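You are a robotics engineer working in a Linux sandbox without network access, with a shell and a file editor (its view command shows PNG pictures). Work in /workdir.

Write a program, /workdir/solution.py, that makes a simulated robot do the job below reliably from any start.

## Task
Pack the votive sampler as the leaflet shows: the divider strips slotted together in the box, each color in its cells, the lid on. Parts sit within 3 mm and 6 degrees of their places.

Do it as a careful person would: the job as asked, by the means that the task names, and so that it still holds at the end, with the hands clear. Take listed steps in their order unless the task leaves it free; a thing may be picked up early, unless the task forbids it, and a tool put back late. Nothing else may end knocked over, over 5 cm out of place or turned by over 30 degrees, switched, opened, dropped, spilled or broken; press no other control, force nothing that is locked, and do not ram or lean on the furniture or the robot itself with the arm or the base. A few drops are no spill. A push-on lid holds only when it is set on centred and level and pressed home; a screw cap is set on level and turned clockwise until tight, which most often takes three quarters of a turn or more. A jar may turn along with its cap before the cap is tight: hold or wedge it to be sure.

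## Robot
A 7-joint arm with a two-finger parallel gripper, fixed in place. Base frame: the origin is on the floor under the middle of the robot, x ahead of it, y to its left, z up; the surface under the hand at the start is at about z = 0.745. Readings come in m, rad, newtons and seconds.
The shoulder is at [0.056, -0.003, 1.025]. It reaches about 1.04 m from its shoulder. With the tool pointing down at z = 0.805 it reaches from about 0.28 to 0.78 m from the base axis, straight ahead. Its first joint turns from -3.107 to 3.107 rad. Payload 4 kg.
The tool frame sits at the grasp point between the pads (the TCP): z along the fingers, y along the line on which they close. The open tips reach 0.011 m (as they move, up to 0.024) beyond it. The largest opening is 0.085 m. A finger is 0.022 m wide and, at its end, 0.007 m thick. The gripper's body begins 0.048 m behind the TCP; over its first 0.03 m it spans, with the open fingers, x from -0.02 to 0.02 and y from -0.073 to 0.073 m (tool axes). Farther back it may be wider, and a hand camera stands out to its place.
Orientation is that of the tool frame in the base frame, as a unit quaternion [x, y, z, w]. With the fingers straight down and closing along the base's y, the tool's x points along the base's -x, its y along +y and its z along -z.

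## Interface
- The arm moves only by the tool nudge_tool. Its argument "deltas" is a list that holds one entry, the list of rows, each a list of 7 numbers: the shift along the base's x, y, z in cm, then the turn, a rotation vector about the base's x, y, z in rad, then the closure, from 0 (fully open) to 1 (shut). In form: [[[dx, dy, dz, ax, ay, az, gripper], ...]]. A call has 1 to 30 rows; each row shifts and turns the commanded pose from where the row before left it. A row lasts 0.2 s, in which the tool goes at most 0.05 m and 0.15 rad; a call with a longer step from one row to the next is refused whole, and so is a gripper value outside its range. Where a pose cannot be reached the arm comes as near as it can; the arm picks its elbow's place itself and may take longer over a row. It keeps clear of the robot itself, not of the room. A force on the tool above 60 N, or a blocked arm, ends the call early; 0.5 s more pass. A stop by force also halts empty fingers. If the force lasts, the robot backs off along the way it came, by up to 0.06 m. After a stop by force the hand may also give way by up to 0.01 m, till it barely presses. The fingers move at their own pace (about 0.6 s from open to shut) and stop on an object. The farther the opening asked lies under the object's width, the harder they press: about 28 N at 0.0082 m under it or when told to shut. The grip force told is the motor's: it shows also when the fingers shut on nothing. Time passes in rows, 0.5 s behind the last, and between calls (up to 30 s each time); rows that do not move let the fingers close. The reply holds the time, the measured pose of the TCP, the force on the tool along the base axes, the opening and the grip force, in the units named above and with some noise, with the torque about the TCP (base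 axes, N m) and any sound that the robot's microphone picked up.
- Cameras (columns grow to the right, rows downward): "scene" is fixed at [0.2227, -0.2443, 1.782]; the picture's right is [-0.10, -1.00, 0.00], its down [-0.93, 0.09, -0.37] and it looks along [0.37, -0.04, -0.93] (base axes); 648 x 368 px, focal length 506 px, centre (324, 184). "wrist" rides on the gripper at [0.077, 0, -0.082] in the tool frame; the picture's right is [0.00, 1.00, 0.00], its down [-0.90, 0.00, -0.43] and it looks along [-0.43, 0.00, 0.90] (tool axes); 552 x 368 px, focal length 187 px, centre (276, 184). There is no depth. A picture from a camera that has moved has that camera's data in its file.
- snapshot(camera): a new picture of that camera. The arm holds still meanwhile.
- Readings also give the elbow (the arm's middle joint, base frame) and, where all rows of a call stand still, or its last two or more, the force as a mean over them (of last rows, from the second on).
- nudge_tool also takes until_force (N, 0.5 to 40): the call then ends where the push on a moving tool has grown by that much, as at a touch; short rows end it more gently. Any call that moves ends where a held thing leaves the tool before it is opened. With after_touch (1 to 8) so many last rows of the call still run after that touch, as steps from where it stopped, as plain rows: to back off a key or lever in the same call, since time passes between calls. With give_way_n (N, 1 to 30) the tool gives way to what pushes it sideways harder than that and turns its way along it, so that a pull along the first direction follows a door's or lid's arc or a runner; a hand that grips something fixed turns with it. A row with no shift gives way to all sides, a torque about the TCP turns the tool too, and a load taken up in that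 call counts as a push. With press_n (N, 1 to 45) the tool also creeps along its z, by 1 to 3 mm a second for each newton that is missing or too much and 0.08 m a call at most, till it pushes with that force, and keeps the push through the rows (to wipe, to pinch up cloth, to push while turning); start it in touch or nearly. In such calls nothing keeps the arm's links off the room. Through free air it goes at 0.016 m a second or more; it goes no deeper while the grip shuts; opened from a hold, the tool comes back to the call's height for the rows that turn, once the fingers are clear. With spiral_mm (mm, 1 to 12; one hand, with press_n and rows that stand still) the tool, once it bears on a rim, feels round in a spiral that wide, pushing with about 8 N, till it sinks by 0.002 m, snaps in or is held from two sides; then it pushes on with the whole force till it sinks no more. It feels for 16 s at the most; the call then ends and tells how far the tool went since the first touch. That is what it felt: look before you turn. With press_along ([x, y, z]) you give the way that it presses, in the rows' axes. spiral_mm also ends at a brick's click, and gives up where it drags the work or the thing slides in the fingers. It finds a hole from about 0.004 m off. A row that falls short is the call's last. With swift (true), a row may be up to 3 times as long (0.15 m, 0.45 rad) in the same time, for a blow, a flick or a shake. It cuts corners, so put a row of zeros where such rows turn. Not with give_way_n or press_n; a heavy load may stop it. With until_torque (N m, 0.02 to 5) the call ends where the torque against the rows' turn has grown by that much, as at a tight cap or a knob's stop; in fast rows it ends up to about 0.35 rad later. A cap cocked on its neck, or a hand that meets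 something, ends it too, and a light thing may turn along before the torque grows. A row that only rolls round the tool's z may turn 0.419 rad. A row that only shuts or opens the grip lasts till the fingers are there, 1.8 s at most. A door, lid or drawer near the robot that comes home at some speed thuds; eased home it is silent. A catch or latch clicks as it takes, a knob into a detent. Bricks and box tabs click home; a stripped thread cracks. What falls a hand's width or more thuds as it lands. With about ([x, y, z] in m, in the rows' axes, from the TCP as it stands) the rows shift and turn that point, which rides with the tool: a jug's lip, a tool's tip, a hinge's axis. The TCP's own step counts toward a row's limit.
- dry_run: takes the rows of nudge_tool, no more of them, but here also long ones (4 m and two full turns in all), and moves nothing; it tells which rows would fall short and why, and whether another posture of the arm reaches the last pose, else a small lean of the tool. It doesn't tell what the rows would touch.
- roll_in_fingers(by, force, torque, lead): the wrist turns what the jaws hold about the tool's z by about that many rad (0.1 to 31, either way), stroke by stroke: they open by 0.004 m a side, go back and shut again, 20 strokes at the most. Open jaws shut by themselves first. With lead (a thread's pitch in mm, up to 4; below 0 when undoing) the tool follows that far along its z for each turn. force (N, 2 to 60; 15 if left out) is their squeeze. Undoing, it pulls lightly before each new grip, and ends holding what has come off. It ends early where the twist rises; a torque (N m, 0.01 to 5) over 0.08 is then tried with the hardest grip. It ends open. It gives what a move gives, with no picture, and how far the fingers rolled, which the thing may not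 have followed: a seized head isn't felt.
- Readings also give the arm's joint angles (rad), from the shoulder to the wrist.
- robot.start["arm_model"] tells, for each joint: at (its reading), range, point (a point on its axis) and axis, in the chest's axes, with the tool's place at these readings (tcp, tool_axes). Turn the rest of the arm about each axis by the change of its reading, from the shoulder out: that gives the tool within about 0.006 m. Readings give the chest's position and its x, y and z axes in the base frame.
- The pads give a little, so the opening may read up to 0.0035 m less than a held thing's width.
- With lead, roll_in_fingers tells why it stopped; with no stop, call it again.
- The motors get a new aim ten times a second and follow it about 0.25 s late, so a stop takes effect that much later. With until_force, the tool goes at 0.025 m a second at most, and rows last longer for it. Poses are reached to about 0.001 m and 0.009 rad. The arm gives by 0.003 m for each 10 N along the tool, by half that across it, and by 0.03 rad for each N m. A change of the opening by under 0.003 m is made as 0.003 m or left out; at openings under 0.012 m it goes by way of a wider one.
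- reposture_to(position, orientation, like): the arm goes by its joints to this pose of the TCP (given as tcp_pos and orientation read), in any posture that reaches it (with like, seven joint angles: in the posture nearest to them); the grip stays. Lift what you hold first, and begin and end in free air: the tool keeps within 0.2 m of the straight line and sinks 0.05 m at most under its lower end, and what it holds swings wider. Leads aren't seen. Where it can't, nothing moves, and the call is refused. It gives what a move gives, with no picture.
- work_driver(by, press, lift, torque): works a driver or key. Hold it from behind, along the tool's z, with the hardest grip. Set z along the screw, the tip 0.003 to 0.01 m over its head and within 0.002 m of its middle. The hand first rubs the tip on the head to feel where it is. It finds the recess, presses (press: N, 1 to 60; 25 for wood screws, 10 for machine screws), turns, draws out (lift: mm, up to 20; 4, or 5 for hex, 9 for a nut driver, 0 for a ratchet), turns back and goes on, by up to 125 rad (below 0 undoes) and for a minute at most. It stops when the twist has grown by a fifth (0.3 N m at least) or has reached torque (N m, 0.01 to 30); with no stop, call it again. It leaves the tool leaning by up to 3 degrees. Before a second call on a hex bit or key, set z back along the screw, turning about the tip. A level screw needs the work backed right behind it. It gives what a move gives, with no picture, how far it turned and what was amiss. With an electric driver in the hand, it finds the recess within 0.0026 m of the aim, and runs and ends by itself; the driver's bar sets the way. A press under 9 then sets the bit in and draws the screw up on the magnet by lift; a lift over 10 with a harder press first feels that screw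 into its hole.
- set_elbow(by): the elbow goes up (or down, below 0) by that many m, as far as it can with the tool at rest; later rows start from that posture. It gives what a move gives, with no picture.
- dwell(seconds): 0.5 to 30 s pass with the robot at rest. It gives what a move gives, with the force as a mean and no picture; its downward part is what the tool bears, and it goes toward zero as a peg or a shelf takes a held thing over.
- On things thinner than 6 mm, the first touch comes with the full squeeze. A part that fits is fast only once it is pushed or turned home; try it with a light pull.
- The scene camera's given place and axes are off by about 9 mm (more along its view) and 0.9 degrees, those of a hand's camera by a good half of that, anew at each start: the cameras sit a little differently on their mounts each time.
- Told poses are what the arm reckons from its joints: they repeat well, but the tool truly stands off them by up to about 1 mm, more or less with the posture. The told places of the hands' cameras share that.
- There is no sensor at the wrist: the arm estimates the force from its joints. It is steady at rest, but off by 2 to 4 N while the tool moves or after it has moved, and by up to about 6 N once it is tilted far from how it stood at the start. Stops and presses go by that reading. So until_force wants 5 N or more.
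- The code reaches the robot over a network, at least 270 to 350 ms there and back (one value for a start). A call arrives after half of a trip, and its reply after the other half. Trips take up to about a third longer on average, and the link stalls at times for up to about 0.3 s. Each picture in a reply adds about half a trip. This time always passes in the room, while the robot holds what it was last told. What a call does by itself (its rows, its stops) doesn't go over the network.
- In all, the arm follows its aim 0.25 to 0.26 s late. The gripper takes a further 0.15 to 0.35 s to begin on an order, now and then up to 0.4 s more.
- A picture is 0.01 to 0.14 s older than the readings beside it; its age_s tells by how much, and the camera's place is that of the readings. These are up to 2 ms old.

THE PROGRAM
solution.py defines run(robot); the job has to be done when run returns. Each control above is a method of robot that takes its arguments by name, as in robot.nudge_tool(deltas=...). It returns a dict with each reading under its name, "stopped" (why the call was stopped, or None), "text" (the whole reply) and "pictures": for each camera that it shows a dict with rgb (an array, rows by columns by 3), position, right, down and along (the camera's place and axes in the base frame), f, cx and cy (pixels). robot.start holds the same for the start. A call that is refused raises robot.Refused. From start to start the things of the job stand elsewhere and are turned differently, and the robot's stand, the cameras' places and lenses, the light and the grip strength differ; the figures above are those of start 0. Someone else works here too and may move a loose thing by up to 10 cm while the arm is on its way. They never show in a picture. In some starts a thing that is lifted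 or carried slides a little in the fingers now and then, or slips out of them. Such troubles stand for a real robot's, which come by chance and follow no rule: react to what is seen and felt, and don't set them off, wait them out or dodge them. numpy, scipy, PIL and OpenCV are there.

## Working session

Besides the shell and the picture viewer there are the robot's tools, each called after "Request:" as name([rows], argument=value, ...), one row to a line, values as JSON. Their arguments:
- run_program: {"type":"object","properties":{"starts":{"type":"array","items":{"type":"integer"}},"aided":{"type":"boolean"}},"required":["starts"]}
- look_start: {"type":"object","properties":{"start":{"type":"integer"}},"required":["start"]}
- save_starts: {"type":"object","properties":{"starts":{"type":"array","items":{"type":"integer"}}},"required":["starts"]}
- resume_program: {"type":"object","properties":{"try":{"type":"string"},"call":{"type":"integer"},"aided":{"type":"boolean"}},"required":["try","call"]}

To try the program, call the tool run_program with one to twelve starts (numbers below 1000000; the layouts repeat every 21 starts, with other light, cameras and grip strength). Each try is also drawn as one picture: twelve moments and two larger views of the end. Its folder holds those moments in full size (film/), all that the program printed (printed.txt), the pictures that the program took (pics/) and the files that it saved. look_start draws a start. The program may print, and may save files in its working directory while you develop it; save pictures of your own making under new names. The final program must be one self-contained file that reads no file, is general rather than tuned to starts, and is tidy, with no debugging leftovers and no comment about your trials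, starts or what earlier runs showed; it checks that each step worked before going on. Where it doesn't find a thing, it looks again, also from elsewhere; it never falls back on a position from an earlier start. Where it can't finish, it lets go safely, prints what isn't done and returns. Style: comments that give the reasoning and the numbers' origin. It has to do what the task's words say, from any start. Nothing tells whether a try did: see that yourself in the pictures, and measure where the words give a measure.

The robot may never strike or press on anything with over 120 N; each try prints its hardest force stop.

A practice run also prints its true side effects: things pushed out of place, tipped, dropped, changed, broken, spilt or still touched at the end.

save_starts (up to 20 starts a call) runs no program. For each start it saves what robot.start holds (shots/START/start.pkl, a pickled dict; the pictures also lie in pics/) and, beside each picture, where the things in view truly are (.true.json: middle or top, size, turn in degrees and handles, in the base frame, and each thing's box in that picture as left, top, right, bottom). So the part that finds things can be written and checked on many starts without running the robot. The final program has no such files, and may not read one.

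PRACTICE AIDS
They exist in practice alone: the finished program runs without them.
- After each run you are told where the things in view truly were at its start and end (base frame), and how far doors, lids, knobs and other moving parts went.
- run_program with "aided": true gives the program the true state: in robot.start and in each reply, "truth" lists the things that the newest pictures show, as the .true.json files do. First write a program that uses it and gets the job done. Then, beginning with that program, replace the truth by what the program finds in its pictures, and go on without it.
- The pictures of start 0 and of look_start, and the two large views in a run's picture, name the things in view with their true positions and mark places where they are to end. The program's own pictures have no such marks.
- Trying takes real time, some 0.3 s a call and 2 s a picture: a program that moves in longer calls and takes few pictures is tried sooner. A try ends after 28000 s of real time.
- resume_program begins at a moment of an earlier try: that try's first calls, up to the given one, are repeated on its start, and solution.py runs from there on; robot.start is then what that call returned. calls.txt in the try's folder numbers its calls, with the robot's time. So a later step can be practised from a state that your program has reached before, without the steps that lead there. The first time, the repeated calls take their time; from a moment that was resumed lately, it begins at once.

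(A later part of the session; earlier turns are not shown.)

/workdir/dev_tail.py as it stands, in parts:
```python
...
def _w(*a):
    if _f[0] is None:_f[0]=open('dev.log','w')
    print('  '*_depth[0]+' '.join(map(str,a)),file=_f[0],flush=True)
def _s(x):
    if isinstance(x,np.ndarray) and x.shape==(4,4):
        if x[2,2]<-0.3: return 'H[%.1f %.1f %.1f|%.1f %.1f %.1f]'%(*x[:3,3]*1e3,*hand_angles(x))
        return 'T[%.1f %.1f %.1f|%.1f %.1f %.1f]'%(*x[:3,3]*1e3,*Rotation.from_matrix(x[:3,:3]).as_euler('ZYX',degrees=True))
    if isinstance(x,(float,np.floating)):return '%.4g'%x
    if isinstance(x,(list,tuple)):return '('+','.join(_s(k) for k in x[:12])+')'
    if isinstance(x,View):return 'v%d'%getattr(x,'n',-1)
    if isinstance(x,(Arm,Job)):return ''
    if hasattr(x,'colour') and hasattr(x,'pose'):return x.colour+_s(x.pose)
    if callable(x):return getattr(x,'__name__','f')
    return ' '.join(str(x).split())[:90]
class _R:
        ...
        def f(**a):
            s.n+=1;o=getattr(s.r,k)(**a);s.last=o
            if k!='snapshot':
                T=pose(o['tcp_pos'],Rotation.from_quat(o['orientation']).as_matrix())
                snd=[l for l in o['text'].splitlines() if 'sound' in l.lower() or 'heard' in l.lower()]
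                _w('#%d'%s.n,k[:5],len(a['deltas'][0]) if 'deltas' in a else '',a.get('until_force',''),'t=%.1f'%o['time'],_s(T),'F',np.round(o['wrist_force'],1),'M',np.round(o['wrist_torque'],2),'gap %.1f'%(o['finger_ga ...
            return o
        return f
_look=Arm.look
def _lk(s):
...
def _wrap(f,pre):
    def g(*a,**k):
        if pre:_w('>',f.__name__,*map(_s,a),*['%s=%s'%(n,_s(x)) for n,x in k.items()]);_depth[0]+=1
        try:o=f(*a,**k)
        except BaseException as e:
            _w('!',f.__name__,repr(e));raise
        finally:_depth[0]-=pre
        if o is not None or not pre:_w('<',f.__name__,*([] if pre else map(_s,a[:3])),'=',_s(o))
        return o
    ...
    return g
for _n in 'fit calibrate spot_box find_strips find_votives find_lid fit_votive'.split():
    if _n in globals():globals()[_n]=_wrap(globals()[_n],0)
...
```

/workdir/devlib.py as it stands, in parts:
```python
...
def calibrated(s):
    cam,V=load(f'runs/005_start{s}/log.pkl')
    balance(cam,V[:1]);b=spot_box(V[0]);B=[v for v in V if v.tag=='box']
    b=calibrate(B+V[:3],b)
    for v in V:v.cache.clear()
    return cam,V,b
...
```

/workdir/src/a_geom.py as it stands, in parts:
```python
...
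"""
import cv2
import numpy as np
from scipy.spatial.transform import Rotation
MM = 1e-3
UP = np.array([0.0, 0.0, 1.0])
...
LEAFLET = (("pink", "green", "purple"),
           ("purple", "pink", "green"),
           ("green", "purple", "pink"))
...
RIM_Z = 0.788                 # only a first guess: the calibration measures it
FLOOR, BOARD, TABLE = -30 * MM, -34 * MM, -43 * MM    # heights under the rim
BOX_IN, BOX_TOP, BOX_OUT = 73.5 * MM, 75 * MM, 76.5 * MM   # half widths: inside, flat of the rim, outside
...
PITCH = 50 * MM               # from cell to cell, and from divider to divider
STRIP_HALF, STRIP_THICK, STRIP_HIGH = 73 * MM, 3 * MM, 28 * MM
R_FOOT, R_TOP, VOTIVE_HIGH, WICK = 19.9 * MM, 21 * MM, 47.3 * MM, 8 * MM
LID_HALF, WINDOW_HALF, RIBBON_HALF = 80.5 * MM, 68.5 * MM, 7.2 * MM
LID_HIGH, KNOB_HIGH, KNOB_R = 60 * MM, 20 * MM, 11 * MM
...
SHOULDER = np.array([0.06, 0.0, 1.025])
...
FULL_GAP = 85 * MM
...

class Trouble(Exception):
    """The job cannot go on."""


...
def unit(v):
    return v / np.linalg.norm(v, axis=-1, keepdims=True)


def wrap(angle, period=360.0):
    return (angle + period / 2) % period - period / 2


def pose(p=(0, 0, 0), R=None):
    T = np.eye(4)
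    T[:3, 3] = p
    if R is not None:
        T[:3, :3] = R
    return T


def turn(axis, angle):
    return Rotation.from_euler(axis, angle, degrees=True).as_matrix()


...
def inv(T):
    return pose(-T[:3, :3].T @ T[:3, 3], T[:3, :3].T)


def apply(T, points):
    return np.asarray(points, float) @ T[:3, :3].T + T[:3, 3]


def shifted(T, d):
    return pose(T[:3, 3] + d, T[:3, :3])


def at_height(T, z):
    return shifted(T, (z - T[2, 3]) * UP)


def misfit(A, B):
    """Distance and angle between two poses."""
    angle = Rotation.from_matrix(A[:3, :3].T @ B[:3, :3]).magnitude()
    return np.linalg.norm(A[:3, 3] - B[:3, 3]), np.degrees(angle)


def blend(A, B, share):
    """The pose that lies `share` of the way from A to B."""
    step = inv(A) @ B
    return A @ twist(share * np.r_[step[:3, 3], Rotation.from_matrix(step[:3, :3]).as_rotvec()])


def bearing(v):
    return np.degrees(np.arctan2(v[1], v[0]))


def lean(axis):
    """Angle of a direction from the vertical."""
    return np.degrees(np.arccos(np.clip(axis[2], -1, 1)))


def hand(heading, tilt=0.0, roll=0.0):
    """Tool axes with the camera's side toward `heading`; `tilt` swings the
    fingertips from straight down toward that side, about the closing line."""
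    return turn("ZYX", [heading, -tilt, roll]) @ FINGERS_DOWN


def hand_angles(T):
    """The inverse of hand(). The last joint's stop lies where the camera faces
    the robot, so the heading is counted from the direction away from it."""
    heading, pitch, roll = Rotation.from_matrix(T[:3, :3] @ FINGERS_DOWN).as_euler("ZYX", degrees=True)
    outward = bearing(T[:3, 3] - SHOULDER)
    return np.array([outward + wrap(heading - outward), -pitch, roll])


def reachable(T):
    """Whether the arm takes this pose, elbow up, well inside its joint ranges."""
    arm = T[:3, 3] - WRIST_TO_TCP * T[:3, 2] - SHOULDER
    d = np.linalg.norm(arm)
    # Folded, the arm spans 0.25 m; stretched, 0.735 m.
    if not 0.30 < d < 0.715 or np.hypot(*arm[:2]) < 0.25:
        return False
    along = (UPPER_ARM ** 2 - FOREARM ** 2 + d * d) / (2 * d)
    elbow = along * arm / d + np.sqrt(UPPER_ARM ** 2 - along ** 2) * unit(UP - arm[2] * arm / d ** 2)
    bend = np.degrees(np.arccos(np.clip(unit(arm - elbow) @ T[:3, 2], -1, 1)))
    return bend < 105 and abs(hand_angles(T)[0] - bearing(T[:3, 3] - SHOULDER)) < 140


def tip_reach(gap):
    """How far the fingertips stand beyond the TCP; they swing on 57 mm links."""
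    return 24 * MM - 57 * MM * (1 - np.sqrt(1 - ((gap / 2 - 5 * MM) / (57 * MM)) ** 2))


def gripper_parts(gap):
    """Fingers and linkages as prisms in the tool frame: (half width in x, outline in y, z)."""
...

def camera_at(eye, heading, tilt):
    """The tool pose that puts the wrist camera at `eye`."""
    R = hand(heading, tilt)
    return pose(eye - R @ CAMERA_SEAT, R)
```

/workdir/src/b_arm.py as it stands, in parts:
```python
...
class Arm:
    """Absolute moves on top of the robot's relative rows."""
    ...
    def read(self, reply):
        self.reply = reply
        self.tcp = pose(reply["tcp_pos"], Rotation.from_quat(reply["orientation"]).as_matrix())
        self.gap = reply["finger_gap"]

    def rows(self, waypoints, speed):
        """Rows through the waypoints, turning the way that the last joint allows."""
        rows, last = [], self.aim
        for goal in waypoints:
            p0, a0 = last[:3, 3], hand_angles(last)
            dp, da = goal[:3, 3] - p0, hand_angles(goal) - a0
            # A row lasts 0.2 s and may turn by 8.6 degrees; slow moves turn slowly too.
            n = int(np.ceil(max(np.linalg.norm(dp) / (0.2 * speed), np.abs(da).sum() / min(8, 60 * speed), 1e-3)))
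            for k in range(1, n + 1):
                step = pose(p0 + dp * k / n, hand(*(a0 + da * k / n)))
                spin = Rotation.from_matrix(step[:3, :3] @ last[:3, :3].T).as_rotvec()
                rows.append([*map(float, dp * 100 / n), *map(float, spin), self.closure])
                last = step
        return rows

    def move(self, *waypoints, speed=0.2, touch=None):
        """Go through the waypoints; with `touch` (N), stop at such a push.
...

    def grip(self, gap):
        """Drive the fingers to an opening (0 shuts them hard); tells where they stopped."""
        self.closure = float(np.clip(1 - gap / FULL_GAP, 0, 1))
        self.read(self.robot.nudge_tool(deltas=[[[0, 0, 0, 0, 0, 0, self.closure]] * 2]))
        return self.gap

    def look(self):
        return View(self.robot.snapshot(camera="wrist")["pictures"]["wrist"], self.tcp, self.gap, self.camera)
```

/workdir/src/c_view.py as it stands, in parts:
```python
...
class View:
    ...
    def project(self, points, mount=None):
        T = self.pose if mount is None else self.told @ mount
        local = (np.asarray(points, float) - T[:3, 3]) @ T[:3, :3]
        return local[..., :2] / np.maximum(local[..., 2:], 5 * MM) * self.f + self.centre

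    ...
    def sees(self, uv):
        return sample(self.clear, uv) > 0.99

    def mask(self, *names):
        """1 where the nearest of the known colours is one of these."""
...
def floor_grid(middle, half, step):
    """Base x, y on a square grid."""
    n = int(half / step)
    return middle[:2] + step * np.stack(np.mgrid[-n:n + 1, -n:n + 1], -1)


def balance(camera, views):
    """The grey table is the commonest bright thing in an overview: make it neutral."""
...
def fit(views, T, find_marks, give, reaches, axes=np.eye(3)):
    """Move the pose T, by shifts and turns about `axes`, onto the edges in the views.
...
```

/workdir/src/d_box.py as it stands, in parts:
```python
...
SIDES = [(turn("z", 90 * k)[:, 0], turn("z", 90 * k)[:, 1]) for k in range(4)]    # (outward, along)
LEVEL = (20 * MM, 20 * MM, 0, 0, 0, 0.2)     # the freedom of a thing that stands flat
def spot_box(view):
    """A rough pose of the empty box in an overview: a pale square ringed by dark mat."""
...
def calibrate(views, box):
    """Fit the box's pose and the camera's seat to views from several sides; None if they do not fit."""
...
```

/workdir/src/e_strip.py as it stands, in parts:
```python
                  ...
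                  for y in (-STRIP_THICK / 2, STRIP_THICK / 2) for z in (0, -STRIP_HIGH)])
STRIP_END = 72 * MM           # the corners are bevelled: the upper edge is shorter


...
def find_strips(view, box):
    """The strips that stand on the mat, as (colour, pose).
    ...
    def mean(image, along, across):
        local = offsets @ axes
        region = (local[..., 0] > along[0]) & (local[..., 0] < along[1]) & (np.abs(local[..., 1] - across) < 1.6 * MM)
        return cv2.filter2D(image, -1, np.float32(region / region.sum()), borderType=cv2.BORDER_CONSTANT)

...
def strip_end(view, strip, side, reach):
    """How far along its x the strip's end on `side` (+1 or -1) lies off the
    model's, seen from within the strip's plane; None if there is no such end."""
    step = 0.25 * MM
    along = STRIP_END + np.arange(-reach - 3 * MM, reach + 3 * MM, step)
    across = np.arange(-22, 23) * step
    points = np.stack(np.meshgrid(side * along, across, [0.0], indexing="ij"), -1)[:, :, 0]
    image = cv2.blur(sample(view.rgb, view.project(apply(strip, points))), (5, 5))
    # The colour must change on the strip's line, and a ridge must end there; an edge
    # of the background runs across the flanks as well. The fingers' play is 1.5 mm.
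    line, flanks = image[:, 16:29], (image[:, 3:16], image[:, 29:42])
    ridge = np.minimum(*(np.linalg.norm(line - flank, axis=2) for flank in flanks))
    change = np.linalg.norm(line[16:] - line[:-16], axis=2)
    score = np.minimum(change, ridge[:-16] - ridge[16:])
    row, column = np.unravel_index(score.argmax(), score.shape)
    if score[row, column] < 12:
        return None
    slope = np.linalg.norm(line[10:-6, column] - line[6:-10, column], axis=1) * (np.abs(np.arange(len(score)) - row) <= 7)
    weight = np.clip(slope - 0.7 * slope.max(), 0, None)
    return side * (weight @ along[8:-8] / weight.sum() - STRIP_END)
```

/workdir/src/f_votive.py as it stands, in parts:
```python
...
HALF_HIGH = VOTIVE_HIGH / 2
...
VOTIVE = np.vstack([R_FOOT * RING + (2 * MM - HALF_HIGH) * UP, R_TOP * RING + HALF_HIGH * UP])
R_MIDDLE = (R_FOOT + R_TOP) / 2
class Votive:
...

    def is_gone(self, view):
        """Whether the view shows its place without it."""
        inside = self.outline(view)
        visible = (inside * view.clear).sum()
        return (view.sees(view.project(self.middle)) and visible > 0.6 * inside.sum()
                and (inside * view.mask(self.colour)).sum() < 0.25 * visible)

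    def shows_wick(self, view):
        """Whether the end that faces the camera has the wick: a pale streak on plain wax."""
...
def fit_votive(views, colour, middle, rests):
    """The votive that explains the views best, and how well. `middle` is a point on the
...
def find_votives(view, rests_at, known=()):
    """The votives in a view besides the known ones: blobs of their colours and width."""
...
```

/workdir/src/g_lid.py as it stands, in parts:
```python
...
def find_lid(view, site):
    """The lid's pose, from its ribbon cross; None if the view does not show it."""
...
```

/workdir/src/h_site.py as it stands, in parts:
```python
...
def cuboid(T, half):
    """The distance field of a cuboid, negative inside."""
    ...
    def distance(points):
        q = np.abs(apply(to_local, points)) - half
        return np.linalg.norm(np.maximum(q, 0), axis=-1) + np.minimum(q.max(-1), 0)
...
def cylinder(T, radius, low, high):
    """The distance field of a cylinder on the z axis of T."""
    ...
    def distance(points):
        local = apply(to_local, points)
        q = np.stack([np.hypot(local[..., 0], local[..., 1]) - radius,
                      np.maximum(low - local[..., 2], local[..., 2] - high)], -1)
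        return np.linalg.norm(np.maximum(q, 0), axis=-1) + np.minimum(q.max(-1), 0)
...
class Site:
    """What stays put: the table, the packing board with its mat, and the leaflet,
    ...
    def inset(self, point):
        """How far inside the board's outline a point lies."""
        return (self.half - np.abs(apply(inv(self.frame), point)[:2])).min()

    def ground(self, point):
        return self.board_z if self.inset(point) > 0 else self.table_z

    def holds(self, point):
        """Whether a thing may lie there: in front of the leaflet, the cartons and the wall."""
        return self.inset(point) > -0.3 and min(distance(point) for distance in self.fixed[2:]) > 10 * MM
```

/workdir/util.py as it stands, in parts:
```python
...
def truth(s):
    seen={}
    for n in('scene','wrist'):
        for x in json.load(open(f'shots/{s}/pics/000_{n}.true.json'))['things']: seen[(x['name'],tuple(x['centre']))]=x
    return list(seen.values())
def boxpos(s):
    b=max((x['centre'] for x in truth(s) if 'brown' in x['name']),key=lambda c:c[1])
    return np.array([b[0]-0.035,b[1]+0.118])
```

```bash
cd /workdir && python - <<'E'
s=open('src/a_geom.py').read()
s=s.replace('''class Trouble(Exception):
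    """The job cannot go on."""
''','''class Retry(Exception):
    """A step did not work: the job looks again and repeats it."""
''')
s=s.replace('''def reachable(T):
    """Whether the arm takes this pose, elbow up, well inside its joint ranges."""''','''def between(A, B, count):
    """Poses from A (left out) to B, turning the way that the last joint allows."""
    a, b = hand_angles(A), hand_angles(B)
    return [pose(A[:3, 3] + share * (B - A)[:3, 3], hand(*(a + share * (b - a))))
            for share in np.arange(1, count + 1) / count]


def reachable(T, slack=0.0):
    """Whether the arm takes this pose, elbow up, well inside its joint ranges."""''')
s=s.replace("if not 0.30 < d < 0.715 or np.hypot(*arm[:2]) < 0.25:","if not 0.31 - slack < d < 0.715 + slack or np.hypot(*arm[:2]) < 0.26 - slack:")
s=s.replace("import cv2\n","from functools import lru_cache\n\nimport cv2\n")
s=s.replace('''

def camera_at(''','''

@lru_cache
def hand_shape(gap):
    """The hand as balls (x, y, z, radius) in the tool frame; on the fingers they shrink to points."""
    balls = [(0, 0, -0.085, 0.038)] + [(0, 0, z, 0.048) for z in np.arange(-0.12, -0.33, -0.03)]
    balls += [(0.085, y, -0.097, 0.024) for y in (-0.03, 0, 0.03)] + [(0.05, 0, -0.11, 0.03)]      # the camera
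    for width, outline in gripper_parts(gap):
        for a, b in zip(outline, np.roll(outline, -1, 0)):
            edge = np.linspace(a, b, int(np.linalg.norm(b - a) / (7 * MM)) + 1, endpoint=False)
            balls += [(x, y, z, 0) for x in np.linspace(-width, width, 5) for y, z in edge]
    return np.array(balls)


def camera_at(''')
open('src/a_geom.py','w').write(s)
s=open('src/b_arm.py').read()
i=s.index("    def rows(");j=s.index("    def grip(")
s=s[:i]+'''    def move(self, goal, speed=0.2, touch=None):
        """Go straight to a pose; with `touch` (N), stop at such a push. Tells whether it was reached."""
        # A row lasts 0.2 s and may turn by 8.6 degrees.
        count = max(misfit(self.aim, goal)[0] / (0.2 * speed), np.abs(hand_angles(goal) - hand_angles(self.aim)).sum() / 8)
        path = [self.aim] + between(self.aim, goal, int(count) + 1)
        rows = [[*map(float, (B - A)[:3, 3] * 100), *map(float, Rotation.from_matrix(B[:3, :3] @ A[:3, :3].T).as_rotvec()),
                 self.closure] for A, B in zip(path, path[1:])]
        options = {"until_force": touch} if touch else {}
        for k in range(0, len(rows), 30):
            self.read(self.robot.nudge_tool(deltas=[rows[k:k + 30]], **options))
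            if self.reply["stopped"]:
                self.aim = self.tcp
                return False
        off, turned = misfit(self.tcp, goal)
        # Friction leaves up to a millimetre; more means that the command has ended elsewhere.
        self.aim = self.tcp if off > 1.5 * MM or turned > 1 else blend(goal, self.tcp, 0.2)
        return off < 5 * MM and turned < 2.5

    def settle(self, goal):
        """Go to a pose in free air, and once more if it was missed by more than friction explains."""
        for _ in range(2):
            arrived = self.move(goal, speed=0.1)
            if misfit(self.tcp, goal)[0] < 0.7 * MM:
                break
            self.aim = blend(self.aim, self.tcp, 0.5)
        return arrived

'''+s[j:]
open('src/b_arm.py','w').write(s)
s=open('src/e_strip.py').read()
s=s.replace("STRIP_END = 72 * MM           # the corners are bevelled: the upper edge is shorter\n","""# The corners are bevelled. The hand's camera, over the +x end, sees the full length
# there, and at the other end the shorter upper edge.
STRIP_ENDS = {1: 72.7 * MM, -1: 71 * MM}
""").replace("STRIP_END +","STRIP_ENDS[side] +").replace("- STRIP_END)","- STRIP_ENDS[side])")
open('src/e_strip.py','w').write(s)
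s=open('src/f_votive.py').read()
s=s.replace('''    def is_gone(self, view):
        """Whether the view shows its place without it."""
        inside = self.outline(view)
        visible = (inside * view.clear).sum()
        return (view.sees(view.project(self.middle)) and visible > 0.6 * inside.sum()
                and (inside * view.mask(self.colour)).sum() < 0.25 * visible)
''','''    def in_sight(self, view):
        """The share of it that is neither behind the gripper nor outside the picture."""
        return view.sees(view.project(apply(self.pose, VOTIVE))).mean()

    def is_gone(self, view):
        """Whether the view shows its place without it."""
        inside = self.outline(view) * view.clear
        return self.in_sight(view) > 0.7 and (inside * view.mask(self.colour)).sum() < 0.25 * inside.sum()

    def distance_field(self):
        wax = cylinder(self.pose, R_TOP, -HALF_HIGH, HALF_HIGH)
        wick = cylinder(self.pose, MM, 0, HALF_HIGH + WICK)
        return lambda points: np.minimum(wax(points), wick(points))
''')
open('src/f_votive.py','w').write(s)
E
cat > src/i_scene.py <<'E'

class Scene:
    """Where everything is believed to be."""

    def __init__(self, views, box):
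        self.site, self.box = Site(views, box), box
        self.strips = []            # (colour, pose) of those outside the box
        self.rack = []              # distance fields of the blocks in which they stood
        self.votives = []           # those not packed yet
        self.packed = {}            # by cell, which is (row from the back, column from the left)
        self.lid = None

    def in_box(self, point, margin=0.0):
        return np.abs(apply(inv(self.box), point)[:2]).max() < BOX_OUT + margin

    def cell_pose(self, cell):
        return self.box @ pose([(1 - cell[0]) * PITCH, (1 - cell[1]) * PITCH, FLOOR + HALF_HIGH])

    def rests_at(self, point):
        """How a votive may rest near a point: (height, lying, hidden below)."""
        rim, rests = self.box[2, 3], []
        if self.in_box(point, 10 * MM):
            top = rim + FLOOR + STRIP_HIGH
            rests += [(rim + FLOOR, False, rim), (top, False, 0), (top, True, 0)]
        if self.site.holds(point) and not self.in_box(point):
            rests += [(self.site.ground(point), lying, 0) for lying in (False, True)]
        return rests

    def notice(self, view):
        """Bring the loose votives up to date with a view."""
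        self.votives = [votive for votive in self.votives if not votive.is_gone(view)]
        for new in find_votives(view, self.rests_at, list(self.packed.values())):
            others = [old for old in self.votives if np.linalg.norm(old.middle - new.middle) > 30 * MM]
            well_seen = new.in_sight(view) > 0.9 and np.linalg.norm(new.middle - view.eye) < 0.38
            if well_seen or len(others) == len(self.votives):
                self.votives = others + [new]

    def obstacles(self, without=None):
        fields = self.site.fixed + self.rack + [cuboid(self.box @ pose([0, 0, BOARD / 2]), [LID_HALF, LID_HALF, -BOARD / 2])]
        fields += [votive.distance_field() for votive in (*self.votives, *self.packed.values()) if votive is not without]
        fields += [cuboid(T @ pose([0, 0, -STRIP_HIGH / 2]), [STRIP_HALF, STRIP_THICK / 2, STRIP_HIGH / 2])
                   for _, T in self.strips if T is not without]
        if self.lid is not None and self.lid is not without:
            fields += [cuboid(self.lid @ pose([0, 0, -LID_HIGH / 2]), [LID_HALF, LID_HALF, LID_HIGH / 2]),
                       cylinder(self.lid, KNOB_R, 0, KNOB_HIGH)]
        return fields

    def free_spots(self, without):
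        """Places on the mat where a votive can be put down, the handiest first."""
        obstacles = self.obstacles(without)[2:]
        spots = floor_grid(self.box[:2, 3], 0.36, 0.03).reshape(-1, 2)
        spots = np.column_stack([spots, np.full(len(spots), self.site.board_z)])
        room = np.min([distance(spots + 5 * MM * UP) for distance in obstacles], axis=0)
        # The arm is at its freest about 0.52 m from the shoulder.
        cost = (np.abs(np.linalg.norm((spots - SHOULDER)[:, :2], axis=1) - 0.52) - np.minimum(room, 0.08)
                + 0.3 * np.linalg.norm(spots - without.middle, axis=1))
        return [spots[k] for k in np.argsort(cost) if room[k] > 42 * MM and self.site.inset(spots[k]) > 40 * MM][:25]


def clearance(T, shape, obstacles):
    """The least distance between a shape of balls at the pose T and the obstacles."""
    points = apply(T, shape[:, :3])
    return min((distance(points) - shape[:, 3]).min() for distance in obstacles)


def awkwardness(T):
    """Degrees by which the hand is turned from straight down with the camera outward."""
    heading, tilt, roll = hand_angles(T)
    return 0.15 * abs(heading - bearing(T[:3, 3] - SHOULDER)) + abs(tilt) + 3 * abs(roll)

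E
cat > src/j_plan.py <<'E'

# ------------------------------------------------------- planning the grips

# A grip on a votive is (tilt of the hand from its axis, depth of the lowest fingertip
# corner under its top). A packed votive stands 17 mm over the rim, where the fingers must
# stay: the shallow grip lets it down the last 3 mm between the opening pads.
INTO_CELL = [(tilt, 19 * MM) for tilt in (0, 7, -7, 14, 21, 28)]
TO_STAND = [(tilt, 30 * MM) for tilt in (0, 15, -15, 30, 40)] + [(tilt, 33 * MM) for tilt in (60, -35, 65, -30, -42, 52)]
TO_LAY = [(side * tilt, 33 * MM) for tilt in (90, 105, 75, 120, 130) for side in (1, -1)]
OUT_OF_CELL = [(tilt, 14 * MM) for tilt in (0, 7, -7)]
HOLD_GAP, RELEASE_GAP, REACH_GAPS = 2 * R_TOP, 49 * MM, (60 * MM, 52 * MM)
HOVER = 35 * MM * UP


def grip_pose(tilt, depth, axes=np.eye(3)):
    """The tool's pose for such a grip, with the tips 6 mm past the axis; in the votive's frame."""
    R = hand(0, tilt)
    on_axis = HALF_HIGH - depth - 6 * MM * R[2, 2] + 11 * MM * abs(R[2, 0])
    return pose(on_axis * UP + (6 * MM - tip_reach(HOLD_GAP)) * R[:, 2], R)


def spun(T, angles=range(0, 360, 15)):
    """A votive's pose turned about its own axis, counting from where its y lies level."""
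    axis = T[:3, 2]
    across = unit(np.cross(UP, axis)) if lean(axis) % 175 > 5 else unit(np.cross(axis, [1, 0, 0]))
    level = pose(T[:3, 3], np.column_stack([np.cross(across, axis), across, axis]))
    return [level @ pose(R=turn("z", angle)) for angle in angles]


def tool_fits(T, gaps, obstacles, margin):
    """Whether the hand can come down to this pose, with the fingers at these openings."""
    _, tilt, roll = hand_angles(T)
    return (-43 < tilt < 67 and abs(roll) < 20 and reachable(T) and reachable(shifted(T, HOVER), 5 * MM)
            and all(clearance(T, hand_shape(gap), obstacles) > margin for gap in gaps))


class Transfer:
    """A way to take a votive to a goal: the grasp, the opening for it, and the votive's pose in the hand."""

    def __init__(self, grasp, gap, held, goal):
        self.grasp, self.gap, self.held, self.goal = grasp, gap, held, goal


def plan_transfer(T, grips, goals, obstacles, wanted=lambda goal: True):
    """The first grip with which the hand fits both at the votive's pose T and at one of the goals."""
    inside = 1.2 * MM           # the cells leave the fingers 3 mm at best
    for grip in (grip_pose(*g) for g in grips):
        grasps = sorted((frame @ grip for frame in spun(T)), key=awkwardness)
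        found = next(((grasp, gap) for gap, margin in zip(REACH_GAPS, (4 * MM, inside)) for grasp in grasps
                      if tool_fits(grasp, (gap, HOLD_GAP), obstacles, margin)), None)
        if found:
            for choices in goals:
                for goal in sorted(choices, key=lambda goal: awkwardness(goal @ grip)):
                    if tool_fits(goal @ grip, (HOLD_GAP, RELEASE_GAP), obstacles, inside) and wanted(goal):
                        return Transfer(*found, inv(grip), goal)
    return None


def plan_into_cell(scene, votive, cell):
    """Straight into the cell, with the fingers on a diagonal: that is where the neighbours leave room."""
    goal = shifted(scene.cell_pose(cell), 3.2 * MM * UP)
    choices = [goal @ pose(R=turn("z", corner + off)) for corner in (45, -45, 135, -135) for off in (0, 6, -6)]
    grips = OUT_OF_CELL if votive.hidden_below else INTO_CELL
    return plan_transfer(votive.pose, grips, [choices], scene.obstacles(votive))


def plan_aside(scene, votive):
    """Onto a free spot: standing if the hand can turn it that far, else lying so that it then can."""
    obstacles, spots = scene.obstacles(votive), scene.free_spots(votive)
    standing = [spun(pose(spot + HALF_HIGH * UP)) for spot in spots]
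    lying = [[T for yaw in range(0, 360, 30) for T in spun(pose(spot + R_MIDDLE * UP, turn("ZY", [yaw, 90])), (0, 180))]
             for spot in spots]
    return (plan_transfer(votive.pose, OUT_OF_CELL if votive.hidden_below else TO_STAND, standing, obstacles)
            or plan_transfer(votive.pose, TO_LAY, lying, obstacles,
                             lambda goal: all(plan_transfer(pose(goal[:3, 3], turn("z", off) @ goal[:3, :3]),
                                                            TO_STAND[5:], standing[:4], obstacles) for off in (-10, 10))))

E
cat > src/k_job.py <<'E'

# ----------------------------------------------------------------- the job

CELLS = [(row, column) for row in range(3) for column in range(3)]
STRIP_TOP = FLOOR + STRIP_HIGH
SEATS = ([("brown", pose([x, 0, STRIP_TOP], turn("z", 90))) for x in (PITCH / 2, -PITCH / 2)]
         + [("white", pose([0, y, STRIP_TOP])) for y in (PITCH / 2, -PITCH / 2)])


def need(condition, otherwise):
    if not condition:
        raise Retry(otherwise)


class Job:
    def __init__(self, robot):
        self.arm = Arm(robot)
        self.scene = None
        self.load = None            # while something is held: its points in the tool frame, as balls
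        self.taken_at = None        # and the tool's pose and opening when it was taken

    # ---- moving

    def travel(self, goal):
        """Go to a pose by the lowest way that is clear, so that whatever slips does not fall far."""
        arm, obstacles = self.arm, self.scene.obstacles()
        shape = hand_shape(round(arm.gap, 3))
        shape = shape if self.load is None else np.vstack([shape, self.load])
        middle = pose(apply(self.scene.box, [-0.05, 0, 0]), hand(0, 10))
        best = (0.0, None)
        for z in min(arm.aim[2, 3], goal[2, 3]) + np.array([0, 0.01, 0.02, 0.03, 0.045, 0.06, 0.08, 0.11, 0.15]):
            ends = [at_height(T, max(z, T[2, 3])) for T in (arm.aim, goal)]
            for way in (ends, [ends[0], at_height(middle, z), ends[1]]):
                steps = [T for A, B in zip(way, way[1:]) for T in between(A, B, int(misfit(A, B)[0] / 0.015) + 8)]
                if best[0] < 12 * MM and all(reachable(T, 12 * MM) for T in steps):
                    best = max(best, (min(clearance(T, shape, obstacles) for T in steps), way), key=lambda b: b[0])
        need(best[1], "no clear way was found")
        for T in best[1] + [goal]:
            if misfit(arm.aim, T)[0] > MM or misfit(arm.aim, T)[1] > 1:
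                arm.move(T, speed=0.22 if self.load is None else 0.15)
                self.check_hold()
                need(not arm.reply["stopped"], "the arm was stopped on its way")
        need(arm.settle(goal) if misfit(arm.tcp, goal)[0] > 0.7 * MM else True, "a pose was out of reach")

    def check_hold(self):
        if self.load is not None and self.arm.gap < 0.6 * self.taken_at[1]:
            self.load = None
            raise Retry("it slipped out of the fingers")

    def take(self, grasp, width, points):
        """Come down on a thing and grip it; `points` outline it in the base frame."""
        arm = self.arm
        need(arm.move(grasp, speed=0.05, touch=10), "the fingers met something")
        # The pads give, so the opening may read up to 3.5 mm less than the width.
        need(max(width - 4 * MM, width / 2) < arm.grip(0) < width + 2.5 * MM, "the grip did not close on it")
        self.load = np.pad(apply(inv(arm.tcp), points), ((0, 0), (0, 1)))
        self.taken_at = (arm.tcp, arm.gap)

    def lift(self, height):
        self.arm.move(shifted(self.arm.aim, height * UP), speed=0.06)
        self.check_hold()

    def lower(self, goal, touch):
        """Let the load down until it is at the goal or bears on something; tells how much too high it is."""
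        self.arm.move(goal, speed=0.05, touch=touch)
        self.check_hold()
        return self.arm.tcp[2, 3] - goal[2, 3]

    def release(self, gap):
        self.arm.grip(gap)
        self.load = None
        self.lift(40 * MM)

    # ---- looking

    def look_at(self, target, offsets):
        """A view of a point, between the open fingers, from the first of the offsets that the camera can take."""
        self.arm.grip(FULL_GAP)
        obstacles = self.scene.obstacles()
        for offset in np.asarray(offsets):
            eye = target + offset
            poses = [camera_at(eye, bearing(eye - SHOULDER) + swing, tilt)
                     for swing in range(-120, 121, 30) for tilt in range(-15, 60, 10)]
            # The clearest part of the picture lies 17 degrees from the fingers' direction.
            off_axis = [np.degrees(np.arccos(unit(-offset) @ T[:3, :3] @ turn("y", -17)[:, 2])) for T in poses]
            for k in np.argsort([angle + 0.5 * awkwardness(T) for angle, T in zip(off_axis, poses)]):
                if off_axis[k] < 25 and reachable(poses[k]) and clearance(poses[k], hand_shape(FULL_GAP), obstacles) > 12 * MM:
                    self.travel(poses[k])
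                    return self.arm.look()
        raise Retry("there was no place to look from")

    def overview(self, box, spots):
        """Views from high over these spots of the box's frame. Shut fingers hide the least."""
        self.arm.grip(0)
        for x, y in spots:
            for tilt in (25, 40, 10):
                goal = pose(apply(box, [x, y, 0.19]), hand(0, tilt))
                if reachable(goal):
                    self.arm.move(goal)
                    yield self.arm.look()
                    break

    def start(self):
        """Find the box, and calibrate the camera on it from all round."""
        arm = self.arm
        for view in self.overview(pose([0.56, 0, RIM_Z + 0.04]), [(-0.06, y) for y in (-0.1, -0.3, 0.1, 0.3)]):
            balance(arm.camera, [view])
            box = spot_box(view)
            if box is not None:
                break
        need(box is not None, "the box was not found")
        views = [view, *self.overview(box, [(-0.06, -0.3), (-0.06, 0.25)])]
        arm.move(camera_at(box[:3, 3] + [-0.03, 0, 0.2], 0, 25))
        arm.grip(FULL_GAP)
        close = []
        for heading, tilt in ((0, 25), (100, 25), (100, 0), (0, 0), (-100, 0), (-100, 25)):
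            arm.move(camera_at(box[:3, 3] + 0.152 * UP + turn("z", heading)[:, 0] * (-0.03 if tilt else 0.03), heading, tilt))
            close.append(arm.look())
        arm.move(camera_at(box[:3, 3] + [-0.03, 0, 0.2], 0, 25))
        box = calibrate(close + views, box)
        need(box is not None, "the camera could not be calibrated")
        self.scene = Scene(views, box)
        for view in views:
            self.take_in(view, strips=True)
        # Each strip stands in a pair of blocks, 20 by 14 by 8 mm, that will stay behind.
        self.scene.rack = [cuboid(T @ pose([x, 0, 4 * MM - STRIP_HIGH]), np.array([10, 7, 4]) * MM)
                           for _, T in self.scene.strips for x in (-60 * MM, 60 * MM)]

    def take_in(self, view, strips):
        """Note all that an overview shows."""
        scene = self.scene
        scene.notice(view)
        lid = find_lid(view, scene.site)
        scene.lid = scene.lid if lid is None else lid
        for colour, T in find_strips(view, scene.box) if strips else []:
            scene.strips = [old for old in scene.strips if misfit(old[1], T)[0] > 15 * MM] + [(colour, T)]

    def survey(self, wide):
        """Look over the whole table again, from more places if `wide`."""
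        scene, arm = self.scene, self.arm
        arm.move(at_height(arm.aim, max(arm.aim[2, 3], scene.box[2, 3] + 0.12)))
        spots = [(-0.06, 0), (-0.06, -0.3), (-0.06, 0.25)]
        spots += [(0.03, 0.35), (-0.2, 0.3), (-0.2, 0), (-0.2, -0.3), (0.03, -0.15)] * wide
        strips, scene.strips = self.seated < len(SEATS), []
        for k, view in enumerate(self.overview(scene.box, spots)):
            if k == 0:
                self.track_box(view)
            self.take_in(view, strips)

    def track_box(self, view):
        """Follow the box, which is loose; tells whether it is where it was, give or take a nudge."""
        scene = self.scene
        box, share = fit([view], scene.box, rim_marks, LEVEL, (6, 3, 2, 2))
        if share < 0.6 and (rough := spot_box(view)) is not None:
            yaw = bearing(scene.box[:3, 0]) + wrap(bearing(rough[:3, 0]) - bearing(scene.box[:3, 0]), 90)
            box, share = fit([view], pose([*rough[:2, 3], scene.box[2, 3]], turn("z", yaw)), rim_marks, LEVEL, (8, 4, 2, 2))
        if share < 0.6:
            return False
        for votive in scene.packed.values():
            votive.pose = box @ inv(scene.box) @ votive.pose
        shift, scene.box = misfit(scene.box, box)[0], box
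        return shift < 8 * MM

    # ---- strips

    def place_strip(self, colour, seat):
        arm, scene = self.arm, self.scene
        choice = [T for c, T in scene.strips if c == colour]
        need(choice, f"no {colour} strip was found")
        strip = min(choice, key=lambda T: misfit(T, scene.box)[0])
        held = self.take_strip(strip)
        for attempt in range(3):
            def tool(T):
                return scene.box @ T @ inv(held)

            # Over the mat, the end under the camera shows best. It may have slid in the fingers.
            self.travel(tool(seat @ pose([18 * MM, 0, 25 * MM - FLOOR])))
            view = arm.look()
            need(self.track_box(view), "the box was moved")
            shift = strip_end(view, arm.tcp @ held, 1, 8 * MM)
            held = held @ pose([shift or 0, 0, 0])
            # The bevels on its corners, the slots and the guides catch it from 2 mm off.
            arm.settle(tool(seat @ pose([0, 0, 20 * MM - FLOOR])))
            high = self.lower(tool(shifted(seat, -4 * MM * UP)), touch=10) - 4 * MM
            # If it has slid down, it is home with the hand higher; its far end tells.
            if high < 2.5 * MM or strip_end(arm.look(), scene.box @ seat, -1, 1.5 * MM) is not None:
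                break
            need(attempt < 2, "the strip does not go in")
            held = self.level_strip(held)
        self.release(15 * MM)
        arm.grip(FULL_GAP)
        view = arm.look()
        self.track_box(view)
        ends = [strip_end(view, scene.box @ seat, side, 3 * MM) for side in (1, -1)]
        self.note(ends)

    def note(self, *a):
        pass

    def take_strip(self, strip):
        """Take a strip by its middle, 22 mm deep; tells its pose in the hand."""
        arm, scene = self.arm, self.scene
        view = self.look_at(strip[:3, 3], [(-0.02, 0, 0.17), (-0.06, 0, 0.17)])
        scene.notice(view)
        found, share = fit([view], strip, strip_marks, LEVEL, (5, 3, 2))
        need(share > 0.45, "the strip was moved")
        found = pose(found[:3, 3], turn("z", wrap(bearing(found[:3, 0]), 180)))
        # At a tilt of 3 degrees the camera is right over the strip's end, where sliding down does not shift it.
        grasps = [found @ pose([x, 0, 0], hand(0, tilt)) @ pose([0, 0, 22 * MM - tip_reach(0)])
                  for x in (0, -8 * MM, 8 * MM) for tilt in (3, 6, 9, 12, 16, 22)]
        grasp = next((T for T in grasps if tool_fits(T, [18 * MM], scene.obstacles(strip), 2 * MM)), None)
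        need(grasp is not None, "the strip cannot be gripped")
        arm.grip(18 * MM)
        self.travel(shifted(grasp, HOVER))
        self.take(grasp, STRIP_THICK, apply(found, [(x, 0, -STRIP_HIGH) for x in np.linspace(-1, 1, 15) * STRIP_HALF]))
        scene.strips = [other for other in scene.strips if other[1] is not strip]
        # The pads turn it into their plane.
        held = inv(arm.tcp) @ found
        held = pose(held[:3, 3] * [1, 0, 1], hand(0, hand_angles(arm.tcp)[1]).T)
        self.lift(20 * MM)
        return held

    def level_strip(self, held):
        """Press the held strip on the rim, across a corner of the box: that sets it
        level in the fingers and tells its height there."""
        arm, box = self.arm, self.scene.box
        arm.move(at_height(arm.aim, (box @ pose([0, 0, 50 * MM]) @ inv(held))[2, 3]), speed=0.05)
        across = box @ pose([-28 * MM, 28 * MM, STRIP_HIGH], turn("z", 45))
        self.travel(shifted(across, 25 * MM * UP) @ inv(held))
        self.lower(shifted(across, -12 * MM * UP) @ inv(held), touch=12)
        held = inv(arm.tcp) @ at_height(arm.tcp @ held, across[2, 3])
        self.lift(25 * MM)
        return held

    # ---- votives

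    def fill(self, cell):
        """Bring a votive of the cell's colour into it, by way of free spots if need be."""
        scene, colour = self.scene, LEAFLET[cell[0]][cell[1]]
        for _ in range(6):
            place = scene.cell_pose(cell)[:3, 3]
            # A votive that has fallen into the box is in the way and is dealt with first.
            choice = ([v for v in scene.votives if scene.in_box(v.middle)]
                      or [v for v in scene.votives if v.colour == colour])
            need(choice, f"no {colour} votive was found")
            # A far votive needs a tilted hand, for which there is most room early on.
            choice.sort(key=lambda v: (plan_into_cell(scene, v, cell) is None, v.lying, -np.linalg.norm(v.middle - SHOULDER)))
            votive = self.inspect(choice[0])
            if self.accept(votive):
                if cell in scene.packed:
                    return
                continue
            direct = plan_into_cell(scene, votive, cell) if votive.colour == colour else None
            transfer = direct or plan_aside(scene, votive)
            need(transfer, f"a {votive.colour} votive cannot be gripped")
            if self.accept(self.carry(votive, transfer, cell if direct else None)):
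                return
        raise Retry(f"the {colour} votive does not stand in its cell")

    def accept(self, votive):
        """Count a votive as packed if it stands in a cell of its colour, well within the 3 mm and 6 degrees asked."""
        scene = self.scene
        for cell in CELLS:
            off = votive.middle - scene.cell_pose(cell)[:3, 3]
            if (LEAFLET[cell[0]][cell[1]] == votive.colour and np.hypot(*off[:2]) < 2 * MM
                    and abs(off[2]) < 4 * MM and lean(votive.pose[:3, 2]) < 5):
                scene.votives = [v for v in scene.votives if v is not votive]
                scene.packed[cell] = votive
                return True
        return False

    def inspect(self, rough):
        """Measure a votive in two close views, and see which end has the wick."""
        scene = self.scene
        back = turn("z", bearing(rough.middle - SHOULDER))
        first = self.look_at(rough.middle, [back @ [x, 0, 0.17] for x in (-0.02, -0.06, 0.03, -0.1, -0.14)])
        if scene.in_box(rough.middle):
            self.track_box(first)
        scene.notice(first)
        near = [v for v in scene.votives if v.colour == rough.colour and np.linalg.norm(v.middle - rough.middle) < 30 * MM]
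        need(near, "the votive was moved")
        rough = near[0]
        if rough.lying:
            ends = sorted((side * unit(rough.pose[:3, 2] * [1, 1, 0]) for side in (1, -1)), key=lambda d: d @ back[:, 0])
            offsets = [far * end + high * UP for far, high in ((0.12, 0.13), (0.11, 0.16)) for end in ends]
        else:
            offsets = [back @ [x, y, 0.16] for x in (-0.03, -0.08, 0.02, -0.13) for y in (0.06, -0.06)]
        second = self.look_at(rough.middle, offsets)
        votive, share = fit_votive([first, second], rough.colour, rough.middle, scene.rests_at(rough.middle))
        need(share > 0.55, "the votive was moved")
        view = second if votive.lying else first
        self.note(votive.shows_wick(view))
        if (votive.shows_wick(view) > 0.07) != (apply(inv(votive.pose), view.eye)[2] > 0):
            votive.pose = votive.pose @ pose(R=turn("x", 180))
        scene.votives = [v for v in scene.votives if v is not rough] + [votive]
        return votive

    def carry(self, votive, transfer, cell):
        """Take a votive to the transfer's goal, which may be a cell; tells where it then is."""
        arm, scene = self.arm, self.scene
        arm.grip(transfer.gap)
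        self.travel(shifted(transfer.grasp, HOVER))
        # A last look, as things may be moved while the arm is on its way.
        seen, share = fit([arm.look()], votive.pose, votive.marks, (5 * MM, 5 * MM, 0, 0, 0, 0), (5, 3, 2))
        need(share > 0.5 and misfit(seen, votive.pose)[0] < 3 * MM, "the votive was moved")
        self.take(transfer.grasp, HOLD_GAP, apply(votive.pose, VOTIVE))
        scene.votives = [v for v in scene.votives if v is not votive]
        self.lift(45 * MM if votive.hidden_below else 15 * MM)
        held, goal = transfer.held, transfer.goal
        above = (25 * MM - FLOOR if cell else 30 * MM) * UP
        self.travel(shifted(goal, above) @ inv(held))
        for _ in range(3):
            view, box = arm.look(), scene.box
            if cell:
                need(self.track_box(view), "the box was moved")
                goal = scene.box @ inv(box) @ goal
            # Between the pads it can only slide, and swing about their line.
            seen, share = fit([view], arm.tcp @ held, Votive(votive.colour, None).marks,
                              (6 * MM, MM, 12 * MM, 0, 0.15, 0), (18, 10, 5, 3, 2), arm.tcp[:3, :3])
            need(share > 0.5, "the votive is not seen in the hand")
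            change, held = misfit(seen, arm.tcp @ held), inv(arm.tcp) @ seen
            if change[0] < 5 * MM and change[1] < 4:
                break
            arm.settle(shifted(goal, above) @ inv(held))
        tool = shifted(goal, -(5 if cell else 3) * MM * UP) @ inv(held)
        if cell:
            tips = apply(tool, hand_shape(HOLD_GAP)[:, :3])[:, 2].min()
            tool = shifted(tool, max(0, scene.box[2, 3] + 1.5 * MM - tips) * UP)
        arm.settle(at_height(tool, arm.aim[2, 3] - 8 * MM))
        need(self.lower(tool, touch=7) < 9 * MM, "the votive met something on its way down")
        self.release(RELEASE_GAP)
        arm.grip(FULL_GAP)
        view = arm.look()
        if cell:
            self.track_box(view)
            goal = scene.cell_pose(cell)
        placed = Votive(votive.colour, goal, scene.box[2, 3] if cell else 0)
        placed.pose, share = fit([view], goal, placed.marks, (10 * MM, 10 * MM, 0, 0, 0, 0.2), (6, 3, 2))
        need(share > 0.55, "the votive did not stay where it was put")
        scene.votives.append(placed)
        return placed

    # ---- lid

    def close_box(self):
        arm, scene = self.arm, self.scene
        view = self.look_at(scene.box[:3, 3], [(-0.01, 0, 0.19), (-0.05, 0, 0.19)])
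        self.track_box(view)
        need(scene.lid is not None, "the lid was not found")
        back = turn("z", bearing(scene.lid[:3, 3] - SHOULDER))
        views = [self.look_at(scene.lid[:3, 3], [back @ [x, y, 0.19] for x in (-0.03, -0.07, -0.11, -0.15)]) for y in (0.04, -0.04)]
        lid = find_lid(views[1], scene.site)
        need(lid is not None, "the lid was moved")
        scene.lid, share = fit(views, lid, lid_marks, LOOSE, (3, 2, 2))
        need(share > 0.6, "the lid was moved")
        lid = scene.lid
        seat = scene.box @ pose([0, 0, FLOOR + LID_HIGH])
        obstacles = scene.obstacles(lid)
        options = []
        for tilt in range(0, 50, 5):
            # The lowest corner of the fingertips stays 2 mm over the lid.
            R = hand(0, tilt)
            past = (KNOB_HIGH - 9 * MM - 11 * MM * R[2, 0]) / -R[2, 2]
            grip = pose((KNOB_HIGH - 7 * MM) * UP + (past - tip_reach(2 * KNOB_R)) * R[:, 2], R)
            for spin in range(0, 360, 15):
                held = inv(pose(R=turn("z", spin)) @ grip)
                if tool_fits(lid @ inv(held), [45 * MM], obstacles, 2 * MM) and reachable(shifted(lid @ inv(held), 0.07 * UP), 5 * MM):
                    for quarter in range(4):
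                        goal = seat @ pose(R=turn("z", 90 * quarter))
                        if tool_fits(goal @ inv(held), [45 * MM], obstacles, 2 * MM):
                            options.append((awkwardness(lid @ inv(held)) + awkwardness(goal @ inv(held)), held, goal))
        need(options, "the lid cannot be gripped")
        _, held, goal = min(options, key=lambda option: option[0])
        arm.grip(45 * MM)
        self.travel(shifted(lid @ inv(held), HOVER))
        seen, share = fit([arm.look()], lid, lid_marks, LEVEL, (5, 3, 2))
        need(share > 0.5 and misfit(seen, lid)[0] < 3 * MM, "the lid was moved")
        skirt = [LID_HALF * (out + s * along) - LID_HIGH * UP for out, along in SIDES for s in np.linspace(-1, 1, 12)]
        self.take(lid @ inv(held), 2 * KNOB_R, apply(lid, skirt))
        scene.lid = None
        self.lift(15 * MM)
        self.travel(shifted(goal, 70 * MM * UP) @ inv(held))
        for height in (70 * MM, 40 * MM):
            arm.settle(shifted(goal, height * UP) @ inv(held))
            seen, share = fit([arm.look()], arm.tcp @ held, lid_marks, (6 * MM, 3 * MM, 10 * MM, 0.05, 0.15, 0.05),
                              (16, 8, 4, 2, 2), arm.tcp[:3, :3])
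            need(share > 0.5, "the lid is not seen in the hand")
            held = inv(arm.tcp) @ seen
        arm.settle(shifted(goal, 35 * MM * UP) @ inv(held))
        high = self.lower(shifted(goal, -8 * MM * UP) @ inv(held), touch=12)
        arm.look()
        high = self.lower(shifted(goal, -12 * MM * UP) @ inv(held), touch=20)
        arm.look()
        self.release(40 * MM)
        scene.lid = goal
        view = self.look_at(goal[:3, 3], [(-0.03, 0, 0.19)])
        fit([view], goal, lid_marks, LOOSE, (6, 3, 2))

    # ---- the whole

    def recover(self, wide):
        """Put back what is held, get clear, and look at everything anew."""
        arm = self.arm
        if self.scene is None:
            return
        if self.load is not None:
            self.lift(max(0, self.scene.box[2, 3] + 0.08 - arm.aim[2, 3]))
            self.travel(shifted(self.taken_at[0], HOVER))
            self.lower(shifted(self.taken_at[0], -2 * MM * UP), touch=7)
        self.release(min(arm.gap + 10 * MM, FULL_GAP))
        self.survey(wide)

    def pack(self):
        self.seated = 0
        failures = 0
        while True:
            try:
                if self.scene is None:
                    self.start()
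                elif self.seated < len(SEATS):
                    self.place_strip(*SEATS[self.seated])
                    self.seated += 1
                elif len(self.scene.packed) < len(CELLS):
                    self.fill(next(cell for cell in CELLS if cell not in self.scene.packed))
                else:
                    return self.close_box()
                failures = 0
            except Retry as why:
                failures += 1
                print("retry:", why)
                if failures > 3:
                    return
                self.recover(failures > 1)


def run(robot):
    Job(robot).pack()
E
sed -i "s/^_look=Arm.look/_QUIET=('check_hold','overview','lift')\n_look=Arm.look/; s/for _n in 'fit calibrate spot_box find_strips find_votives find_lid fit_votive'.split():/for _n in 'calibrate spot_box find_strips find_lid fit_votive strip_end fit'.split():/" dev_tail.py && python - <<'E'
s=open('/workdir/dev_tail.py').read()
s=s.replace("        if pre:_w('>'","        if not pre and _sys._getframe(1).f_code.co_name in('find_votives','fit_votive','find_strips','find_lid'):return f(*a,**k)\n        if pre:_w('>'")
s=s.replace("    if callable(x)","    if isinstance(x,Transfer):return 'grasp'+_s(x.grasp)+' gap %.0f to'%(x.gap*1e3)+_s(x.goal@inv(x.held))\n    if callable(x)")
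open('/workdir/dev_tail.py','w').write(s)
E
./build.sh dev && cat > t14.py <<'E'
from devlib import *
import util
# planner check on all layouts from the truth
cam,V,b=calibrated(1);b0=b.copy()
for s in range(20):
    T=util.truth(s);bp=util.boxpos(s);b=pose([*bp,.788])
    sc=Scene(V[:3],b0);sh=b@inv(b0)
    sc.box=b;sc.site=Site.__new__(Site);st=Site(V[:3],b0)
    sc.site.__dict__.update(st.__dict__);sc.site.frame=sh@st.frame;sc.site.board_z=.754;sc.site.table_z=.745
    sc.site.fixed=[(lambda f:lambda p:f(apply(inv(sh),p)))(f) for f in st.fixed]
    for t in T:
        if 'votive' in t['name']:
            c=np.array(t['centre'])-[0,0,.001]
            R=np.eye(3) if t['tilt']<45 else turn('ZY',[0 if c[0]>bp[0] else 180,88])
            if t['tilt']>45:c[2]=.7657
            if 5<t['tilt']<45:R=turn('y',-15)
            sc.votives.append(Votive(t['name'].split()[0],pose(c,R)))
        if 'lid' in t['name']: sc.lid=pose(np.array(t['centre'])+.02*UP,turn('z',t['yaw']))
    strips=[('x',pose([bp[0]+.035,bp[1]-.118-.033*k,.782])) for k in range(4)]
    sc.rack=[cuboid(T@pose([x,0,4*MM-STRIP_HIGH]),np.array([10,7,4])*MM) for _,T in strips for x in(-.06,.06)]
    S=strips[3][1];cl=clearance(S@pose(R=hand(0,6))@pose([0,0,-.002]),hand_shape(.018),sc.obstacles()[2:])
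    out=[];t0=time.time()
    for cell in CELLS:
        col=LEAFLET[cell[0]][cell[1]]
        ch=[v for v in sc.votives if v.colour==col]
        if not ch: out.append('?');continue
        ch.sort(key=lambda v:(plan_into_cell(sc,v,cell) is None,v.lying,-np.linalg.norm(v.middle-SHOULDER)));v=ch[0];o=''
        for k in range(4):
            p=plan_into_cell(sc,v,cell)
            if p: o+='%d'%round(hand_angles(p.grasp)[1])+('' if p.gap>.055 else 'n');v.pose=sc.cell_pose(cell);sc.votives.remove(v);sc.packed[cell]=v;break
            p=plan_aside(sc,v)
            if not p:o+='FAIL';break
            o+='[%d>%d%s]'%(round(hand_angles(p.grasp)[1]),round(hand_angles(p.goal@inv(p.held))[1]),'L' if lean(p.goal[:3,2])>45 else '');v.pose=p.goal
        out.append(o)
    print(s,'strip4 clear %.0f'%(cl*1e3),sc.lid is not None,' '.join(out),'%.0fs'%(time.time()-t0))
E
python t14.py
```

```text
1422 solution.py
0 strip4 clear 16 True 0 7 0 0 0 0 0 0 0 0s
1 strip4 clear 19 True 0 0 0 0 0 0 0 0 [-2>0L][-29>60]0 1s
2 strip4 clear 10 True 0 14 7 0 0 0 0 0 0 0s
3 strip4 clear 37 True 0 0 7 0 0 0 0 0 0 0s
4 strip4 clear 37 True 0 0 0 0 0 0 0 0 0 0s
5 strip4 clear 37 True 0 7 0 0 0 0 15 0 0 0s
6 strip4 clear 1 True 0 0 0 0 0 0 0 0 [-2>0L][-29>60]0 1s
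7 strip4 clear 12 True 0 0 0 0 0 0 0 0 0 0s
8 strip4 clear 37 True 0 14 0 0 0 0 0 0 0 0s
9 strip4 clear 37 True 0 0 0 0 0 [32>30L][-30>60]0 [-2>0L][-29>60]0 0 0 1s
10 strip4 clear 33 True 7 7 0 0 0 7 0 0 [-2>0L][55>-35]0 1s
11 strip4 clear 30 True 0 7 0 0 0 0 0 0 0 0s
12 strip4 clear 1 True 0 7 0 0 0 0 0 0 15 0s
13 strip4 clear 37 True 0 7 14 7 0 0 [-2>0L][55>-35]0 0 0 1s
14 strip4 clear 32 True 0 0 0 0 0 0 [32>30L][-30>60]0 0 0 1s
15 strip4 clear 37 True 0 7 0 0 0 7 0 0 0 0s
16 strip4 clear 37 True 0 0 0 0 0 0 [32>30L][-25>65]0 0 0 1s
17 strip4 clear 37 True 0 0 0 0 0 0 0 7 0 0s
18 strip4 clear 35 True 0 14 7 0 0 7 0 0 0 0s
19 strip4 clear 26 True 0 7 7 0 0 7 0 0 0 0s<string>:890: UserWarning: Gimbal lock detected. Setting third angle to zero since it is not possible to uniquely determine all angles.
<string>:892: UserWarning: Gimbal lock detected. Setting third angle to zero since it is not possible to uniquely determine all angles.
```

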